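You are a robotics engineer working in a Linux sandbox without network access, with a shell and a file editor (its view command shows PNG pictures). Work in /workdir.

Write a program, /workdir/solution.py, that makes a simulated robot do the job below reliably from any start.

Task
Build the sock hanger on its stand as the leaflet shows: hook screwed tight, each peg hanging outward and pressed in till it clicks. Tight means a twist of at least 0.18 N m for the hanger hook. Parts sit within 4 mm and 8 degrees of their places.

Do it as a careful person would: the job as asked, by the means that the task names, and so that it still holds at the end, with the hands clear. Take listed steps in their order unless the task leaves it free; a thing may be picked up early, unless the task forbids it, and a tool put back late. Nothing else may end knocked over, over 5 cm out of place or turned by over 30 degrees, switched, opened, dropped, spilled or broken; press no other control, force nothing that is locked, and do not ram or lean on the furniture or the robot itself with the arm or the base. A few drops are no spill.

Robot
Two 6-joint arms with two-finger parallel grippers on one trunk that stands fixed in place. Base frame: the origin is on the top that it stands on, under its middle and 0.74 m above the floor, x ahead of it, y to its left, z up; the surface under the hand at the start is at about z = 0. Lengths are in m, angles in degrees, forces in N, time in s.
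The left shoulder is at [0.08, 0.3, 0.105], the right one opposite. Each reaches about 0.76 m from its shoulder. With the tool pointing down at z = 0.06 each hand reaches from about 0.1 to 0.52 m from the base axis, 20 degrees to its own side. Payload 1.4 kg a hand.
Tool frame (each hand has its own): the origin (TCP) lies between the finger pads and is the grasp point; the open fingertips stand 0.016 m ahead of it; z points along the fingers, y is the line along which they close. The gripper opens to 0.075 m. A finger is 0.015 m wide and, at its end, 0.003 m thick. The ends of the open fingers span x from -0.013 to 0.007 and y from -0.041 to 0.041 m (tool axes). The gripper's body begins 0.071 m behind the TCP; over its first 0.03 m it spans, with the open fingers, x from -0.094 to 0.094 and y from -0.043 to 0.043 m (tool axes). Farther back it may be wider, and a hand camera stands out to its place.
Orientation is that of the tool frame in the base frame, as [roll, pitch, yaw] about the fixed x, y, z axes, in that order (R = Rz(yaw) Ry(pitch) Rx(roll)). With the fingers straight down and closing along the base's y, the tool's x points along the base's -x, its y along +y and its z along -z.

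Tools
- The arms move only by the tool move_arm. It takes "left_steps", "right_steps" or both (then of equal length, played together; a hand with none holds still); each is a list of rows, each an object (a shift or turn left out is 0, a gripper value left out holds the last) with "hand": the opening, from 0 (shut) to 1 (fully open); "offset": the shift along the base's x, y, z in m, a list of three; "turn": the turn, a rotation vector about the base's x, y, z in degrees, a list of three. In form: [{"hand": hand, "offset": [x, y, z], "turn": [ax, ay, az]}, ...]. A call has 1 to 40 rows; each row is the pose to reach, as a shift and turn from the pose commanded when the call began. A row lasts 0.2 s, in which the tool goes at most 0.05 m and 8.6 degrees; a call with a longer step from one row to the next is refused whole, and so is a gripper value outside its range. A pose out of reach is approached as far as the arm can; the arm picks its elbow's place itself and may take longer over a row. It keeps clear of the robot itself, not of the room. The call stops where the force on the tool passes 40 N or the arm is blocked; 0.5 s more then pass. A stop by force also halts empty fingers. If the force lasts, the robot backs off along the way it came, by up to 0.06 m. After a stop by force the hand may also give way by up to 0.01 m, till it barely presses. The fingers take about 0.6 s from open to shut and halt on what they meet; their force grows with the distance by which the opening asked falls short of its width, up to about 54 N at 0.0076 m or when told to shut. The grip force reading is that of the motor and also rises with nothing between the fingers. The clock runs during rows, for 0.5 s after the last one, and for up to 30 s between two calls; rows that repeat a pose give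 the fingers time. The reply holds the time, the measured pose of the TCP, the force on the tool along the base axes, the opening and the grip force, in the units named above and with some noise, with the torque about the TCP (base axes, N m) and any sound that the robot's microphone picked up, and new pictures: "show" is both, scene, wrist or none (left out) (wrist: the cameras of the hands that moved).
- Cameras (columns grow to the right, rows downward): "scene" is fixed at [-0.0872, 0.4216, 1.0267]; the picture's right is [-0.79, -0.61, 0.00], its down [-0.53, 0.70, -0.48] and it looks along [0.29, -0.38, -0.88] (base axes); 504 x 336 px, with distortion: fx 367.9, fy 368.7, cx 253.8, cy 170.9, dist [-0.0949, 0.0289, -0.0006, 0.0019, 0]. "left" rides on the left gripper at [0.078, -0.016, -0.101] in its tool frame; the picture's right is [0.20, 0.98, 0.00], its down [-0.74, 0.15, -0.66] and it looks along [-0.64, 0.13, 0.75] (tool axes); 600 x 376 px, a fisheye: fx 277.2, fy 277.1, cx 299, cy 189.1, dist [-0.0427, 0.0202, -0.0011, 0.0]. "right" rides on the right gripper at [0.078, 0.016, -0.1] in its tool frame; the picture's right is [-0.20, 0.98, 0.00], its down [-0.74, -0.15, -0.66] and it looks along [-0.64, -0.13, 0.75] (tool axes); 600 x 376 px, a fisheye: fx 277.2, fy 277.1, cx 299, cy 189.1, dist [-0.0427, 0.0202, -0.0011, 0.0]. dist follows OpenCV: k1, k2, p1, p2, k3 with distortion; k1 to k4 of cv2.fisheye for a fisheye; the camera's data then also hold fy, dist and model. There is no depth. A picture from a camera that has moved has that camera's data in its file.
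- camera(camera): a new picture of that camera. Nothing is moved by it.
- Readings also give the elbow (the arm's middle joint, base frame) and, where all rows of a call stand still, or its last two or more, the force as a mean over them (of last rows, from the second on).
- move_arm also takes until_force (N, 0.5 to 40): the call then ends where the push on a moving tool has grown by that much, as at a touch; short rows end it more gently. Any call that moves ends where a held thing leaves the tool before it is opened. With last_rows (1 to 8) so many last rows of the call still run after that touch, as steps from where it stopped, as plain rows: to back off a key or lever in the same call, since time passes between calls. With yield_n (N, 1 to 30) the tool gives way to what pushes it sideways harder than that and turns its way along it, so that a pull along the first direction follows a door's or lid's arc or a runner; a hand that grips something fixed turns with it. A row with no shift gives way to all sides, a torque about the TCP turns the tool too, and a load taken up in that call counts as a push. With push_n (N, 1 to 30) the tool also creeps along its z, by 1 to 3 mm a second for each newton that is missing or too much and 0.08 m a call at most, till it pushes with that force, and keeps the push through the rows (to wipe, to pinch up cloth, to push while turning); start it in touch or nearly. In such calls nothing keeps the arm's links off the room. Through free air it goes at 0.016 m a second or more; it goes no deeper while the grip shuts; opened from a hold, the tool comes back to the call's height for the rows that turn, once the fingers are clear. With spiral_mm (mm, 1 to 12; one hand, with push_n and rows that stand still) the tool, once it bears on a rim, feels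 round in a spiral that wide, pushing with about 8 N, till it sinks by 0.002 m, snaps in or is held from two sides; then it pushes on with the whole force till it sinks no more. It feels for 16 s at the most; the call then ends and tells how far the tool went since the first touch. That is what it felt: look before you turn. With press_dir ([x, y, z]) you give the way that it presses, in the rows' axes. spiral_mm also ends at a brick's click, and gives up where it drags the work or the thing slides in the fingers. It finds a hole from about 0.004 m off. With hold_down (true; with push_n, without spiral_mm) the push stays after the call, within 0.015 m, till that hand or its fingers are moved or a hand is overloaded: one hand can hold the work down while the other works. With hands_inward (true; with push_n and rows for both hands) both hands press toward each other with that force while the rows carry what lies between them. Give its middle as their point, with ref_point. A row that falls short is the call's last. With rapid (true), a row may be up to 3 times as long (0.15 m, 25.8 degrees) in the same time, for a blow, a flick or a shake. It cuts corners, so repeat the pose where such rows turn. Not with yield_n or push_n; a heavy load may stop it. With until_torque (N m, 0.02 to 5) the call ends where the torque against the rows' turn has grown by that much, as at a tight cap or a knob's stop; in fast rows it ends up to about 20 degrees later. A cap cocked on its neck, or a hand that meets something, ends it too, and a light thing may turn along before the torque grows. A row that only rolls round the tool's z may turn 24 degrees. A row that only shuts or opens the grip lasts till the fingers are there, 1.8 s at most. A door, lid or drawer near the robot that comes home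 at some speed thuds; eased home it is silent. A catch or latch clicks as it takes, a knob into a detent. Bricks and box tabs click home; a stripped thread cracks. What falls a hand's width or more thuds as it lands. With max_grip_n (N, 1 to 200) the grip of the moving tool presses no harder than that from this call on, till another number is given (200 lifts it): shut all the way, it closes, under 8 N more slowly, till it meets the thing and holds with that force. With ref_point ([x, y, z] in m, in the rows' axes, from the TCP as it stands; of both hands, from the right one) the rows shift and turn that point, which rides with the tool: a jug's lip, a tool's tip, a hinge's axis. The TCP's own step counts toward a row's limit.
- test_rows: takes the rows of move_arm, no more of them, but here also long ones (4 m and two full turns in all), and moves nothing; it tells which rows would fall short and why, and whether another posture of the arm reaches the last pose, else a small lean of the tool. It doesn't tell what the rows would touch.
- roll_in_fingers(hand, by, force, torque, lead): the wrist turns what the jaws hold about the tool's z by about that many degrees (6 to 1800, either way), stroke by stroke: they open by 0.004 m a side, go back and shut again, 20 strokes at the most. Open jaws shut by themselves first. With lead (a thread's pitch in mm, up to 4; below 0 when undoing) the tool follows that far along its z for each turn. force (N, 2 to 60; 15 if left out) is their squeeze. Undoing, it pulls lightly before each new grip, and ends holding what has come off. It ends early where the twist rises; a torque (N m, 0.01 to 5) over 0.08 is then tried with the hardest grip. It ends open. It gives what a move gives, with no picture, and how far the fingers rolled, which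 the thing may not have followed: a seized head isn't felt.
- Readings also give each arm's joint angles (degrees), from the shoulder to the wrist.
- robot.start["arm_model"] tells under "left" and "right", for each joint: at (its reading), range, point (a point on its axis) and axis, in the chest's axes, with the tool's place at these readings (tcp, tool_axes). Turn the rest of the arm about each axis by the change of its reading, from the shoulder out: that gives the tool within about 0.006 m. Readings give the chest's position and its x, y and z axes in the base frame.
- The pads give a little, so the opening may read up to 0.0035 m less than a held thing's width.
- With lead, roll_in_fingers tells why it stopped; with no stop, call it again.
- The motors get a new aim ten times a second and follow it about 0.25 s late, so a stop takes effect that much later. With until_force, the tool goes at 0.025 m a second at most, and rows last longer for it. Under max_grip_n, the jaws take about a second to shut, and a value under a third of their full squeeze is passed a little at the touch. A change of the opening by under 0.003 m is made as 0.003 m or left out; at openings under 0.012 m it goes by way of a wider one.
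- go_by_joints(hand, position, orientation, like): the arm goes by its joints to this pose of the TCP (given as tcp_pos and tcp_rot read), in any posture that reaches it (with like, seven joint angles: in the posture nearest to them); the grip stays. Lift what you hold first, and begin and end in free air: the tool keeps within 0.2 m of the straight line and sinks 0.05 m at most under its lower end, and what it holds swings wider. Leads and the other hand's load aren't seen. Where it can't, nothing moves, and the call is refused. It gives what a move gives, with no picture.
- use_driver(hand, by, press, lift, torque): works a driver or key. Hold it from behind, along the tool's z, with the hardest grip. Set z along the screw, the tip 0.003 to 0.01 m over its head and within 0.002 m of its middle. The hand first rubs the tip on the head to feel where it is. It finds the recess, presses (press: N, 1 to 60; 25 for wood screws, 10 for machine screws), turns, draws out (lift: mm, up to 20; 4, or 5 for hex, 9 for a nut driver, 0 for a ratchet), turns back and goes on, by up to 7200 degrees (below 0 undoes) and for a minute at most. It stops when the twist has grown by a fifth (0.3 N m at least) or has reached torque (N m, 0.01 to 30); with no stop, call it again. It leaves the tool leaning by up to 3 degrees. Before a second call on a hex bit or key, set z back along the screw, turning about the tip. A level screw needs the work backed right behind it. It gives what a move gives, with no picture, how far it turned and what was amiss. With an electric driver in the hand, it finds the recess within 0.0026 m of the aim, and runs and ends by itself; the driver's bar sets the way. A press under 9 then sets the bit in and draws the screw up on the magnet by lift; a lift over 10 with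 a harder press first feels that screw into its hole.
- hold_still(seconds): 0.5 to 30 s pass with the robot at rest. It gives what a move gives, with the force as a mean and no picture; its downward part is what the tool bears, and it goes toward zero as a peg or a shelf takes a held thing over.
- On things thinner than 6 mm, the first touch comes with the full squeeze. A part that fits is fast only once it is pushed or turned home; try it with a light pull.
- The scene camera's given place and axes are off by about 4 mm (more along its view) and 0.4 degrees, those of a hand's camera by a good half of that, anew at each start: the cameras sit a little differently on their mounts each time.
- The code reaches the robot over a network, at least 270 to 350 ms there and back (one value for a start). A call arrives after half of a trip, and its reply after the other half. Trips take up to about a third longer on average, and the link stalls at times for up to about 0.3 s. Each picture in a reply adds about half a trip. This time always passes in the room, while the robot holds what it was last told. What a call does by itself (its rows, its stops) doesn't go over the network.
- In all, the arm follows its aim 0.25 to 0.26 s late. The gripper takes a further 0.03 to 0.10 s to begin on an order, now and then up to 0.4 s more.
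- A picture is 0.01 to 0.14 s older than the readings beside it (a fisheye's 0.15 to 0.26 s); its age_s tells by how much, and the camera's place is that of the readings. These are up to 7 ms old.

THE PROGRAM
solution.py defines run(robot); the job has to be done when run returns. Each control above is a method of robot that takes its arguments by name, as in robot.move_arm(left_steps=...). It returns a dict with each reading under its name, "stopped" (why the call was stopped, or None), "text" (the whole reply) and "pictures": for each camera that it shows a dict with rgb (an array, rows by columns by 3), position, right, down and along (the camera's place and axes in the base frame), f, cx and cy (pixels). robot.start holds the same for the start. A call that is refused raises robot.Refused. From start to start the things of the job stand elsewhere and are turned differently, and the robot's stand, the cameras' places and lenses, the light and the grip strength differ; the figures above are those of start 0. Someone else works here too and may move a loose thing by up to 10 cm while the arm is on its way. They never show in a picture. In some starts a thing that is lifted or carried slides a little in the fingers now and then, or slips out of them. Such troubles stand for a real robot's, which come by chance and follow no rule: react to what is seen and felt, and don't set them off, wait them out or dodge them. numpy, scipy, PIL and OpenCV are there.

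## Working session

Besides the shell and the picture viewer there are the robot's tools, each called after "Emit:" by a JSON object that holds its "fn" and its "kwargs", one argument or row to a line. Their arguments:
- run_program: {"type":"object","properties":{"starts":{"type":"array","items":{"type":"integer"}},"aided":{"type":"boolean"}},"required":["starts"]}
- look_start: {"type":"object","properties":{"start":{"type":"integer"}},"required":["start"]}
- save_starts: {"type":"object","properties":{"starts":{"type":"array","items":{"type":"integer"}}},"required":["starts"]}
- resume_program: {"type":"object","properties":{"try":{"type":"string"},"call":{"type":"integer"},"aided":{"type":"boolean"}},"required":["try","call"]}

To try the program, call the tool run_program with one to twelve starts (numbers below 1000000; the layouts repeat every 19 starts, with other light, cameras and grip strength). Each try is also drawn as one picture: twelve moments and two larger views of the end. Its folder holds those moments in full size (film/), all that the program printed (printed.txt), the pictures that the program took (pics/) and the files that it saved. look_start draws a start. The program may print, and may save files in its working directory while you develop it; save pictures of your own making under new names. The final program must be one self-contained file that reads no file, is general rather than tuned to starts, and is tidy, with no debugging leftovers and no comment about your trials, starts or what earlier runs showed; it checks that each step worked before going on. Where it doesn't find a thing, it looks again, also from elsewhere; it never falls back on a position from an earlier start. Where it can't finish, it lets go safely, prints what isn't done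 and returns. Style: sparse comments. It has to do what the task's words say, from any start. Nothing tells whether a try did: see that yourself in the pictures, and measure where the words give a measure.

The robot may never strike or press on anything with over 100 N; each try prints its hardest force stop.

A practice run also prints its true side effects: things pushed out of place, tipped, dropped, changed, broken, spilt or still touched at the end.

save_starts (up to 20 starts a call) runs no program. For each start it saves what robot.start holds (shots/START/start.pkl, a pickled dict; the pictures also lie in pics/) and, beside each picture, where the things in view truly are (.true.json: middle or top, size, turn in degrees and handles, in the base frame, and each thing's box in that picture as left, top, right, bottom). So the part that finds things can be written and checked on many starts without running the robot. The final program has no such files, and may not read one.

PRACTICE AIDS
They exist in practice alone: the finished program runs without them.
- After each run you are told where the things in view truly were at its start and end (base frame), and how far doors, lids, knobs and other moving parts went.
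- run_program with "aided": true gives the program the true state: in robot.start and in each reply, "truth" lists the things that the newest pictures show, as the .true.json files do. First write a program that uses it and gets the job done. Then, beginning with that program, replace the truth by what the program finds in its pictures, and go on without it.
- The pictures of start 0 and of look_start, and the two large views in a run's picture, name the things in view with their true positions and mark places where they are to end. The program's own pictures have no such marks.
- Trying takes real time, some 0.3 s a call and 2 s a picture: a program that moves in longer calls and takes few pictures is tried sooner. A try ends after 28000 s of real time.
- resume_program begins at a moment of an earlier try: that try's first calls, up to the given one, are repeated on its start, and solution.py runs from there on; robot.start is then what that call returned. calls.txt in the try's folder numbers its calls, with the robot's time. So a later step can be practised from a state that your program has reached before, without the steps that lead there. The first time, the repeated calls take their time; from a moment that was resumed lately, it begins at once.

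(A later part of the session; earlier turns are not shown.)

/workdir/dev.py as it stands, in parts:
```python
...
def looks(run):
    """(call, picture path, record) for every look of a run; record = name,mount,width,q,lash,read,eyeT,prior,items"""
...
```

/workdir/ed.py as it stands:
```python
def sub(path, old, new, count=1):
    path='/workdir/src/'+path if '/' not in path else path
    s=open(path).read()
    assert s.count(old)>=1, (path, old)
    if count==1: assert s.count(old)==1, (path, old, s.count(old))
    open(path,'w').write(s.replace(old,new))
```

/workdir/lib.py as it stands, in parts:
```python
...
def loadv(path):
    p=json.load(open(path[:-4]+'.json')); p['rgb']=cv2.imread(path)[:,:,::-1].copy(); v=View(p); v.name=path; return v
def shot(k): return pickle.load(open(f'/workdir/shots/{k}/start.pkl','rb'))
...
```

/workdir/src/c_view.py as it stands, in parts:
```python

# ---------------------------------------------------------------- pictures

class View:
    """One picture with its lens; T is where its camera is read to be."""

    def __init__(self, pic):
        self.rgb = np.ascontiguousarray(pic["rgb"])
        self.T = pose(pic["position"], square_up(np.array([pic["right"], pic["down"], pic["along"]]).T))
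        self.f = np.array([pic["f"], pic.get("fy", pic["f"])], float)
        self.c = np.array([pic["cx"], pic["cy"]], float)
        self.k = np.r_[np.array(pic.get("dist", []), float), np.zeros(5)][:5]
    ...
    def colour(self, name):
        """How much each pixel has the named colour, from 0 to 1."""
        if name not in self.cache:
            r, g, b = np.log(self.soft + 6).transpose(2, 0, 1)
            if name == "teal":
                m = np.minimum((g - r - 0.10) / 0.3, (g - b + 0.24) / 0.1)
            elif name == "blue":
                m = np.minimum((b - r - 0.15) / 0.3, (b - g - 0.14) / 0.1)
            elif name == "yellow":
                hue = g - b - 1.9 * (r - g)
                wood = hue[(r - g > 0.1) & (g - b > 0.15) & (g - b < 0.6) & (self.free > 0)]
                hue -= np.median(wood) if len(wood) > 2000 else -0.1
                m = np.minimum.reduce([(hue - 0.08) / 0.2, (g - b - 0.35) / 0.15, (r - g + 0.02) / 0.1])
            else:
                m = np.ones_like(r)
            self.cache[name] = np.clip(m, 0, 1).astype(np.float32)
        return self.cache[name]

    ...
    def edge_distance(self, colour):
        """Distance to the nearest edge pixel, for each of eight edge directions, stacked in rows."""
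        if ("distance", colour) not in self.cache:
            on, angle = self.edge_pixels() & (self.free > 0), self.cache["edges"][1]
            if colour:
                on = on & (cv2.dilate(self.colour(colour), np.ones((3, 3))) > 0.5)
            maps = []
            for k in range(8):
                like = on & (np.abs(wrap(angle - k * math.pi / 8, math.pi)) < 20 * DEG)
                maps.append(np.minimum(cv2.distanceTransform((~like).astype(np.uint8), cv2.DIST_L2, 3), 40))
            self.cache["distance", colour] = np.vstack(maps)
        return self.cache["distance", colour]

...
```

```bash
cd /workdir; cat src/o_run.py src/z_dev.py exp/e6.py build.py ed.py lg.sh; cat mock.py
```

```text
# ---------------------------------------------------------------- the whole job

class Job(Fastener):
    def __init__(self, robot):
        super().__init__(robot)
        self.ready = self.straight = False
        self.hunts = 0

    def begin(self):
        self.survey()
        if len(self.world.fixtures()) < 3:
            raise Trouble("the stand, the leaflet or the peg rack can't be found")
        for hand in self.hands:
            self.park(hand)
        for hand in self.hands:
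            self.use(hand)
            self.get_bearings(hand)
        self.make_room()
        self.ready = True

    def to_do(self):
        """What is left, in the leaflet's order: words, action and arguments."""
        steps = [] if self.ready else [("finding the parts", self.begin)]
        for kind in KINDS:
            if self.empty(kind):
                steps.append((f"placing {len(self.empty(kind))} {kind.name}(s)", self.step, kind))
            loose = kind.count - sum(t.fast for t in self.world.of(kind))
            if kind is HOOKS and loose:
                steps.append(("tightening the hook", self.screw))
            if kind is PEGS and loose:
                steps.append((f"pressing {loose} peg(s) in", self.press_pegs))
        return steps if self.straight else steps + [("straightening the hanger", self.finish)]

    def finish(self):
        self.straighten()
        self.straight = True

    def recover(self):
        """Frees the hands and looks for what is missing."""
        for hand in self.hands:
            if hand.thing:
                self.put_aside(hand)
        if self.ready and self.world.missing() and self.hunts < 3:
            self.hunt((self.world.lost or [self.world.stand])[-1].middle())
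            self.hunts = self.hunts + 1 if self.world.missing() else 0

    def work(self):
        failures = 0
        for _ in range(90):
            if not self.to_do() or failures > 8:
                return
            try:
                self.recover()
                _, action, *args = self.to_do()[0]
                action(*args)
                failures = 0
            except Trouble as trouble:
                failures += 1
                print(f"Setback: {trouble}.")
                if isinstance(trouble, Lost):
                    self.world.lose(trouble.thing)
                    self.hunts = 0

    def leave(self):
        """Sets down whatever is held and takes the hands away."""
        for hand in sorted(self.hands, key=lambda h: h is not self.busy):
            for _ in range(3):
                with contextlib.suppress(Trouble):
                    if hand.thing:
                        self.put_aside(hand)
                    self.park(hand)
                    break
            if hand.thing:
                with contextlib.suppress(Trouble):
                    hand.go(raised(hand.T, -lowest([(hand.thing.shape, hand.T @ hand.thing.T)])), 0.005, True, until_force=6)
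                hand.grip(STROKE)
                with contextlib.suppress(Trouble):
                    hand.go(self.above(hand, hand.T, 0.06))


def run(robot):
    job = Job(robot)
    for hand in job.hands:
        hand.find_fingers(robot.start)
    try:
        job.work()
    finally:
        job.leave()
    left = [step[0] for step in job.to_do()]
    print("Not done: " + ", ".join(left) + "." if left else "The sock hanger is built.")


# ================================================================ DEV ONLY
import pickle, time, os, traceback
np.set_printoptions(suppress=True, linewidth=200, precision=2)
CALLS = [0]
T0 = time.time()
def mm(v): return np.round(np.asarray(v) * 1000, 1)
def six(d): return np.round(np.asarray(d) / UNITS, 1)
def log(*a): print('[%d]' % CALLS[0], *a, flush=True)
class Proxy:
    def __init__(self, robot): self.r = robot; self.start = robot.start; self.Refused = robot.Refused; self.last = robot.start; self.truth = None
    def __getattr__(self, name):
        f = getattr(self.r, name)
        def call(**kw):
            CALLS[0] += 1
            r = f(**kw); self.last = r
            extra = [l for l in r['text'].split('\n') if not l.startswith(('time', 'left_', 'right_', 'chest', 'left joints', 'right joints', 'head pan'))]
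            if (extra or r['stopped']) and name != 'camera': log('   ', name, 'stopped:', r['stopped'], extra)
            if r.get('truth'): self.truth = r['truth']
            return r
        return call
def thing_name(t): return t.kind.name if t.kind else {STAND: 'stand', RACK: 'rack', LEAFLET: 'leaf'}[t.shape]
_look = Skills.look
def dev_look(self, hand, *a, **kw):
    t0 = time.time(); bodies = _look(self, hand, *a, **kw); view, eye = self.seen
    log('look', hand.name, 'eye', six(eye.off()), ' '.join('%s%s:%.2f/%d%s' % ('*' if b.held else '', thing_name(t), b.score, b.seen, str(six(b.off())).replace('  ', ' ') if (b.held or (t.kind and not t.built and t.racked is None)) else '') for t, b in bodies.items() if b.seen), '%.1fs' % (time.time() - t0))
    im = cv2.resize(view.rgb[:, :, ::-1], None, fx=2, fy=2, interpolation=cv2.INTER_CUBIC)
    m = cv2.resize(view.free, None, fx=2, fy=2, interpolation=cv2.INTER_NEAREST) == 0
    im[m] = im[m] * 0.8 + 25
    bl = [Body(t.shape, t.T) for t in self.world.standing() if t not in bodies]
    for b, parts in zip(bodies.values(), edge_points(view, eye, list(bodies.values()), bl)):
        for p in parts:
            for u, v in p[2]: cv2.circle(im, (int((u * 2 + .5) * 16), int((v * 2 + .5) * 16)), 10, (255, 0, 255) if b.held else (0, 0, 255), -1, cv2.LINE_AA, 4)
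    os.makedirs('ov', exist_ok=True); cv2.imwrite('ov/%04d_%s.jpg' % (CALLS[0], hand.name), im[::-1, ::-1], [1, 85])
    pickle.dump((hand.name, hand.mount, hand.width(), hand.q, hand.lash, hand.read, eye.T, eye.prior, [(thing_name(t), b.T, b.held, b.score, b.seen, t.built) for t, b in bodies.items()]), open('ov/%04d.pkl' % CALLS[0], 'wb'))
    return bodies
Skills.look = dev_look
def singletons():
    out = {}
    for k, v in globals().items():
        if isinstance(v, (Shape, Kind)) or (isinstance(v, type) and v.__module__ == Shape.__module__): out[k] = v
    return out
def save(job, name):
    S = {id(v): k for k, v in singletons().items()}; S[id(job.robot)] = 'ROBOT'; memo = {}
    def enc(o):
        if id(o) in S: return ('@', S[id(o)])
        if type(o).__module__ == Shape.__module__:
            if id(o) not in memo:
                memo[id(o)] = None; memo[id(o)] = (type(o).__name__, {k: enc(v) for k, v in o.__dict__.items() if k != 'seen'})
            return ('#', id(o))
        if isinstance(o, (list, tuple)): return ('L' if isinstance(o, list) else 'T', [enc(v) for v in o])
        if isinstance(o, dict): return ('D', [(enc(k), enc(v)) for k, v in o.items()])
        return ('=', o)
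    root = enc(job)
    pickle.dump((root, memo, CALLS[0]), open('ck_%04d.pkl' % CALLS[0], 'wb')); log('CHECKPOINT', name, 'real %.0fs' % (time.time() - T0), 'sim', job.robot.last.get('time'))
def load(path, robot):
    root, memo, n = pickle.load(open(path, 'rb')); S = singletons(); S['ROBOT'] = robot
    objs = {k: object.__new__(S[c]) for k, (c, _) in memo.items()}
    def dec(o):
        t, v = o
        return S[v] if t == '@' else objs[v] if t == '#' else [dec(x) for x in v] if t == 'L' else tuple(dec(x) for x in v) if t == 'T' else {dec(a): dec(b) for a, b in v} if t == 'D' else v
    for k, (c, d) in memo.items(): objs[k].__dict__.update({a: dec(b) for a, b in d.items()})
    CALLS[0] = n
    return dec(root)
def state(hand, T=None, point=(0, 0, 0), tag=''):
    log(tag, hand.name, 'pos', mm(apply(hand.T, point)), 'miss', mm(hand.miss(T, point)) if T is not None else '', 'rot', six(between(T, hand.T))[3:] if T is not None else '', 'F', hand.force, 'M', hand.torque, 'open', mm(hand.opening), 'room %.0f' % (hand.chain.room(hand.q) / DEG))
def wrap_method(cls, name, after=None, before=None):
    f = getattr(cls, name)
    def g(self, *a, **k):
        if before: before(self, *a, **k)
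        r = f(self, *a, **k)
        if after: after(self, r, *a, **k)
        return r
    setattr(cls, name, g)
def gname(g): return '%s/%d/%d' % (np.round(g.name[0]).astype(int).tolist(), g.name[1], g.name[2])
def brief(T): return '%s yaw %.1f tilt %.1f' % (mm(T[:3, 3]), yaw_of(T) / DEG, tilt_of(T) / DEG)
wrap_method(Planner, 'next_move', lambda s, r, *a: log('PLAN', s.kind.name, mm(r[0].middle()), r[1].name, gname(r[2]), 'slot', r[3], '' if r[4] is None else 'RELAY ' + brief(r[4])))
wrap_method(Builder, 'proud', lambda s, r, hand, place: log('   part off', six(between(place, hand.T @ hand.thing.T)), 'tip %.1f' % (r * 1000), 'F', hand.force, 'M', hand.torque, 'lag', six(between(hand.sent, hand.read))[:3]))
wrap_method(Builder, 'release', lambda s, r, *a: log('   released', r.kind.name, brief(r.T)))
wrap_method(Hand, 'wiggle', before=lambda s, *a, **k: log('   wiggle'))
def joints(hand, tag):
    q = hand.chain.solve(hand.sent); q0 = hand.chain.solve(hand.read)
    log(tag, 'true', mm(hand.T[:3, 3]), 'lag', mm(hand.read[:3, 3] - hand.sent[:3, 3]), np.round(rotvec(hand.read[:3, :3] @ hand.sent[:3, :3].T) / DEG, 1), 'dq', None if q is None or q0 is None else np.round((q0 - q) / DEG, 2), 'F', hand.force, 'M', hand.torque)
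# the final program with logging
def after_home(s,r,t,slot):
    d=between(s.place(t.kind,slot),t.T)
    if norm(d[:3])<0.02: log('   HOME?',t.kind.name,slot,six(d),r)
wrap_method(Builder,'is_home',after_home)
wrap_method(Hand,'take',lambda s,r,t,g,T: log('   took',t.kind.name,six(between(g.T,inv(T))),'open',mm(s.opening)))
_fh=Skills.follow_held
def fh(s,view,eye,hand,others):
    b=hand.thing.taken; r=_fh(s,view,eye,hand,others)
    if hand.thing.taken is not b: log('   SLID',six(between(inv(b),inv(hand.thing.taken))),'%.2f'%r.score)
    return r
Skills.follow_held=fh
_go=Hand.go; BEAR=[None]
def go(s,T,*a,**k):
    r=_go(s,T,*a,**k)
    if BEAR[0] is not None: log('   bear',s.name,'depth',mm(BEAR[0][2,3]-T[2,3]),'miss',mm(s.miss(BEAR[0])),'F',s.force)
    return r
Hand.go=go
_bear=Hand.bear
def bear(s,T,f):
    BEAR[0]=T
    try: _bear(s,T,f)
    finally: BEAR[0]=None
Hand.bear=bear
wrap_method(Hand,'sweep',lambda s,r,T,c,a,**k: a<0 and log('   sweep %.0f'%(a/DEG),'Mz',s.torque[2],'open',mm(s.opening),'F',s.force))
wrap_method(Fastener,'straddle',lambda s,r,*a: log('STROKE',gname(r[1]),'z',mm(s.filled[HOOKS,0].T[2,3]-s.place(HOOKS,0)[2,3])))
wrap_method(Fastener,'tighten',lambda s,r,*a: log('TIGHTEN',r))
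wrap_method(Fastener,'skew',lambda s,r: log('SKEW %.2f'%(r/DEG),'Mz',s.busy.torque[2]))
wrap_method(Fastener,'plan_pressing',lambda s,r,*a: log('PRESS',r[0].name,{k:gname(g) for k,g in r[2].items()},'hold',mm(r[1][:3,3]-s.world.stand.T[:3,3]),round(heading_of(r[1])/DEG),round(180-tilt_of(r[1])/DEG)))
wrap_method(Fastener,'press',lambda s,r,h,slot,g: log('PRESSED',slot,s.filled[PEGS,slot].fast))
wrap_method(World,'add',before=lambda s,t: log('   ADD',t.kind.name,brief(t.T),'sure %.2f'%t.sure,'askew' if t.askew else ''))
wrap_method(World,'lose',before=lambda s,t: log('LOSE',t.kind.name,brief(t.T)))
STAGE=[None]
def stage(job):
    t=job.to_do(); name=t[0][0].translate({ord(c):None for c in '0123456789'}) if t else 'end'
    if name!=STAGE[0]:
        STAGE[0]=name; save(job,name)
        if job.ready and job.empty(HUBS):
            for t in job.world.fixtures()+job.world.things: log('  ',thing_name(t),mm(t.middle()),round(yaw_of(t.T)/DEG),round(t.sure,2))
wrap_method(Job,'recover',before=stage)
def ended(job,r):
    save(job,'end'); log('stand',brief(job.world.stand.T))
    for (k,s),t in job.filled.items(): log('  ',k.name,s,brief(t.T))
wrap_method(Job,'leave',ended)
_run=run
def run(robot): _run(Proxy(robot))
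import sys,glob
# build.py            -> final solution.py
# build.py exp.py [ck] -> dev build with the experiment's run()
src=''.join(open(f).read() for f in sorted(glob.glob('/workdir/src/[a-y]_*.py')))
if len(sys.argv)>1:
    src+=open('/workdir/src/z_dev.py').read()+'\nCK=%r\n'%('/workdir/'+sys.argv[2] if len(sys.argv)>2 else None)+open(sys.argv[1]).read()
compile(src,'solution.py','exec')
open('/workdir/solution.py','w').write(src); print(len(src.split('\n')),'lines')
def sub(path, old, new, count=1):
    path='/workdir/src/'+path if '/' not in path else path
    s=open(path).read()
    assert s.count(old)>=1, (path, old)
    if count==1: assert s.count(old)==1, (path, old, s.count(old))
    open(path,'w').write(s.replace(old,new))
#!/bin/bash
# compact log: lg.sh run [grep-v pattern]
sed -E 's/ (stand|leaf|rack|peg|hook|hub|arm|cover):[0-9.]+\/[0-9]+( |$)/ /g; s/ (stand|leaf|rack|peg|hook|hub|arm|cover):[0-9.]+\/[0-9]+( |$)/ /g; s/ (stand|leaf|rack|peg|hook|hub|arm|cover):[0-9.]+\/[0-9]+( |$)/ /g; s/  +/ /g' runs/$1*/printed.txt | grep -v "head pan" | cut -c1-170
# kinematic stand-in for the robot, to catch Python errors and planning dead ends
from sim import *
exec(open('/workdir/src/z_dev.py').read()); Skills.look=_look
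_save=save; save=lambda *a:None
exec(open('/workdir/exp/e6.py').read())
class Mock:
    class Refused(Exception): pass
    def __init__(s,k):
        s.start=shot(k); s.job=None; s.state=dict(s.start); s.cmd={}; s.turned=0; s.rows=0; s.calls=0; s.floor={}
    def camera(s,camera): return s.state
    def move_arm(s,show=None,until_torque=None,until_force=None,**kw):
        (key,rows),=kw.items(); name=key[:-6]; hand=s.job.hands[name=='right']; assert 0<len(rows)<=40
        T0=s.cmd.get(name,hand.sent); prev=T0; st=dict(s.state); st['stopped']=None; st['text']='time'; s.rows+=len(rows)+2.5; s.calls+=1
        if until_torque and s.turned>=5: rows=rows[:2]; st['stopped']='torque'
        for r in rows:
            T=pose(T0[:3,3]+r['offset'],rot(np.array(r['turn'])*DEG)@T0[:3,:3]); d=between(prev,T)
            if norm(d[:3])>0.05 or norm(d[3:])>8.6*DEG: raise s.Refused('step %s'%six(d))
            prev=T
        s.cmd[name]=T; F=0
        if BEAR[0] is not None and T[2,3]<BEAR[0][2,3]:
            F=(BEAR[0][2,3]-T[2,3])*600; T=raised(T,BEAR[0][2,3]-T[2,3])
            if F>19: st['text']='heard: snap'
        if hand.thing and SEAT[0] is not None:
            P=T@hand.thing.T; G=SEAT[0](); low=G[2,3]+hand.thing.kind.proud*.8
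            if P[2,3]<low and norm((P-G)[:2,3])<.006: T=raised(T,low-P[2,3])
        q=hand.chain.solve(T); assert q is not None
        if hand.chain.room(q)<0: log('OUT OF RANGE',name,np.round(q/DEG))
        J=np.array(st[name+'_joint angles'],float); J[hand.chain.use]=q/DEG; st[name+'_joint angles']=J
        st[name+'_tcp_pos']=T[:3,3]; st[name+'_tcp_rot']=Rotation.from_matrix(T[:3,:3]).as_euler('xyz',degrees=True); st[name+'_force']=[0,0,F]
        if 'hand' in rows[-1]: st[name+'_grip_width']=max(rows[-1]['hand']*STROKE,WIDTH[0])
        s.turned+=until_torque is not None
        st[name+'_torque']=[0,0,0.5 if s.turned>5 and s.job.filled[HOOKS,0].fast==False else 0]
        s.state=st; return st
WIDTH=[0]; SEAT=[None]
wrap_method(Builder,'seat',before=lambda s,h,p: SEAT.__setitem__(0,p))
_pick=Skills.pick
def pick(s,hand,thing,grasp): WIDTH[0]=grasp.width-0.001; _pick(s,hand,thing,grasp)
Skills.pick=pick
wrap_method(Hand,'let_go',lambda s,r: WIDTH.__setitem__(0,0))
def look(s,hand,reply=None,focus=None,spread=None):
    if not focus: return {}
    if focus.kind is HOOKS and focus.built and s.robot.r.turned>5: focus.T[2,3]=s.place(HOOKS,0)[2,3]
    b=focus.body(SEATED); b.score,b.seen=1,100
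    return {focus:b}
Skills.look=look
if __name__=='__main__':
  for k in map(int,sys.argv[1:]):
    j0=setup(k); m=Mock(k); job=Job(Proxy(m)); m.job=job; w=job.world
    w.__dict__.update({a:b for a,b in j0.world.__dict__.items() if a!='hands'})
    for h in job.hands: job.park(h)
    job.ready=True; t0=time.time()
    _skew=Fastener.skew
    job.skew=lambda: (_skew(job),2*DEG)[1]
    job.work(); job.leave(); print('RESULT',k,[t[0] for t in job.to_do()],m.calls,'calls',m.rows*0.2,'s',round(time.time()-t0))
```

```bash
cd /workdir; cat t55.py; cat sim.py; cat lib.py | head -40; cat dev.py | head -40; ls runs/023_start47 | head -30; ls runs/023_start47/pics | tail -12
```

```text
from sim import *
for kind in KINDS:
    for k,rest in enumerate(kind.rests):
        ok=[]
        job=globals().get('job') or setup(0); h=job.hands[0]
        for g in kind.grasps:
            T=rest@g.T; sh=h.shapes(T,g.open)
            if lowest(sh[2:])>0.008 and lowest(sh[:2])>-0.002 and (not g.rough or g.rest is rest or k==0 and not g.rest[2,2]<1):
                ok.append('%s%s/%d/%d:%d'%('R' if g.rough else '',np.round(g.name[0]).astype(int).tolist(),g.name[1],g.name[2],round(lowest(sh[:2])*1000)))
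        print(kind.name,k,np.round(rotvec(rest)/DEG,1),round(rest[2,3]*1000,1),round(lowest([(kind.shape,rest)])*1000,1),len(ok),ok if k else '')
from lib import *
class R: pass
FIX=pickle.load(open('/workdir/fix.pkl','rb'))
def setup(k,upto=None):
    """A Job with the world taken from the truth; kinds in upto are built."""
    r=R(); r.start=shot(k); job=Job(r); w=job.world
    S,L=FIX[k]; w.stand,w.leaflet=Thing(STAND,S),Thing(LEAFLET,L); w.sides=S[1,3]+np.array([-.71,.62])
    for t in truths(k):
        T=flat(*t['centre'][:2],0,t['yaw']*DEG)
        if t['name']=='hanger arm': w.things.append(Thing(ARM,T@shift(-.0458,0,0),ARMS))
        if t['name']=='hanger hub': w.things.append(Thing(HUB,T,HUBS))
        if t['name']=='hub cover': w.things.append(Thing(COVER,T,COVERS))
        if t['name']=='hanger hook': w.rack=Thing(RACK,raised(T,.008)@inv(HOOK_ON_RACK))
    w.things += [Thing(PEG, w.rack.T @ L, PEGS) for L in PEGS_IN_RACK] + [Thing(HOOK, w.rack.T @ HOOK_ON_RACK, HOOKS)]
    for kind in upto or ():
        for s,t in enumerate(w.of(kind)[:kind.count]):
            t.T=job.place(kind,s); t.slot=s
    return job
import glob,os,json,pickle,sys,time
for f in sorted(glob.glob('/workdir/src/[a-y]_*.py')): exec(compile(open(f).read(),f,'exec'))
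np.set_printoptions(suppress=True,linewidth=200,precision=2)
def loadv(path):
    p=json.load(open(path[:-4]+'.json')); p['rgb']=cv2.imread(path)[:,:,::-1].copy(); v=View(p); v.name=path; return v
def shot(k): return pickle.load(open(f'/workdir/shots/{k}/start.pkl','rb'))
def truths(k):
    out={}
    for c in ('scene','left','right'):
        for t in json.load(open(f'/workdir/shots/{k}/pics/000_{c}.true.json'))['things']: out[(t['name'],tuple(t['centre']))]=t
    return list(out.values())
def overlay(view,objs,C):
    out=[np.zeros((0,2))]; Ts=[(s,inv(C)@T) for s,T in objs]
    for k,(s,T) in enumerate(Ts):
        i,uv,n=visible(view,s,T,Ts[:k]+Ts[k+1:]); out.append(uv)
    return np.vstack(out)

def mm(v): return np.round(np.asarray(v)*1000,1)
def six(d): return np.round(np.asarray(d)/UNITS,1)
from lib import *
exec(open('/workdir/src/z_dev.py').read())
def looks(run):
    """(call, picture path, record) for every look of a run; record = name,mount,width,q,lash,read,eyeT,prior,items"""
    run=glob.glob('/workdir/runs/%s*'%run)[0]; out=[]
    pics=[(p,np.array(json.load(open(p[:-4]+'.json'))['position'])) for p in sorted(glob.glob(run+'/pics/*_left.png')+glob.glob(run+'/pics/*_right.png'))]
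    for f in sorted(glob.glob(run+'/ov/*.pkl')):
        d=pickle.load(open(f,'rb')); name,read=d[0],d[5]
        want=apply(read,(0.078,0.016 if name=='right' else -0.016,-0.1005))
        c=[(norm(p[1]-want),k) for k,p in enumerate(pics) if name in p[0]][:3]
        if not c: continue
        k=next((k for e,k in c if e<0.003),None)
        if k is None: continue
        out.append((int(f[-8:-4]),pics[k][0],d)); pics=pics[k+1:]
    return out
calls.txt
ck_0000.pkl
ck_0019.pkl
ck_0045.pkl
ck_0184.pkl
ck_0202.pkl
ck_0216.pkl
ck_0282.pkl
ck_0395.pkl
film
film.png
ov
pics
printed.txt
solution.py
441_right.json
441_right.png
442_right.json
442_right.png
443_right.json
443_right.png
444_right.json
444_right.png
445_right.json
445_right.png
446_right.json
446_right.png
```

View /workdir/start0/pics/000_scene.png

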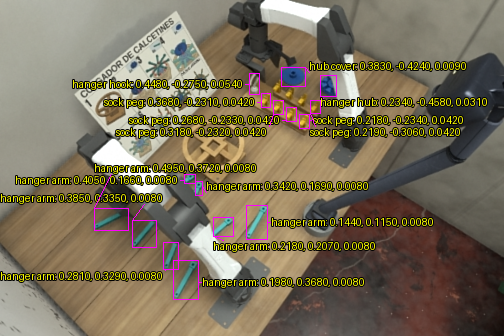

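```bash
cd /workdir; cp -r src old/src8; cat > _e.py <<'EOF'
from ed import sub
# white mask
sub('c_view.py','''            elif name == "yellow":
                hue = g - b - 1.9 * (r - g)
                wood = hue[(r - g > 0.1) & (g - b > 0.15) & (g - b < 0.6) & (self.free > 0)]
                hue -= np.median(wood) if len(wood) > 2000 else -0.1
                m = np.minimum.reduce([(hue - 0.08) / 0.2, (g - b - 0.35) / 0.15, (r - g + 0.02) / 0.1])
            else:
                m = np.ones_like(r)
''','''            elif name == "yellow":
                hue = g - b - 1.9 * (r - g)
                hue -= np.median(hue[wood]) if wood.sum() > 2000 else -0.1
                m = np.minimum.reduce([(hue - 0.08) / 0.2, (g - b - 0.35) / 0.15, (r - g + 0.02) / 0.1])
            else:
                warm, level = (np.median(a[wood]) if wood.sum() > 2000 else a.mean() for a in (r - b, b))
                m = np.minimum.reduce([(warm - 0.12 - r + b) / 0.15, (b - level + 0.1) / 0.2, (r - b + 0.25) / 0.1])
''')
sub('c_view.py','''            if name == "teal":''','''            wood = (r - g > 0.1) & (g - b > 0.15) & (g - b < 0.6) & (self.free > 0)
            if name == "teal":''')
sub('c_view.py','''            if colour:
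                on = on''','''            if colour in HUES:
                on = on''')
sub('c_view.py','''        if colour:
            own''','''        if colour in HUES:
            own''')
sub('c_view.py','''class View:''','''HUES = ("blue", "teal", "yellow")


class View:''')
sub('c_view.py','''pictures

HUES''','''pictures

HUES''')
EOF
python3 _e.py; cat > t56.py <<'EOF'
from dev import *
import subprocess
L=[l for l in looks('023_start51') if any(i[0]=='hook' and not i[2] and i[4]>30 for i in l[2][8])]
print(len(L),[l[0] for l in L][:40])
ims=[]
for c,p,d in L[:3]+[l for l in looks('023_start47') if any(i[0]=='hook' and not i[2] and not i[5] and i[4]>30 for i in l[2][8])][:1]:
    v=loadv(p); m=v.colour('white')>0.5; im=v.rgb.copy(); im[m]=(255,0,255); ims.append(np.hstack([v.rgb,im]))
for k in (0,5):
    v=View(shot(k)['pictures']['scene']); m=v.colour('white')>0.5; im=v.rgb.copy(); im[m]=(255,0,255); ims.append(cv2.resize(np.hstack([v.rgb,im]),(1200,376)))
cv2.imwrite('v/w.png',cv2.resize(np.vstack([ims[0],ims[3],ims[4],ims[5]])[:,:,::-1],None,fx=.9,fy=.9))
EOF
python3 t56.py
```

```text
85 [210, 212, 225, 226, 234, 242, 250, 258, 266, 273, 280, 294, 304, 305, 309, 310, 313, 314, 359, 380, 381, 387, 388, 390, 391, 394, 395, 397, 401, 402, 405, 406, 409, 435, 436, 439, 440, 443, 444, 446]
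```

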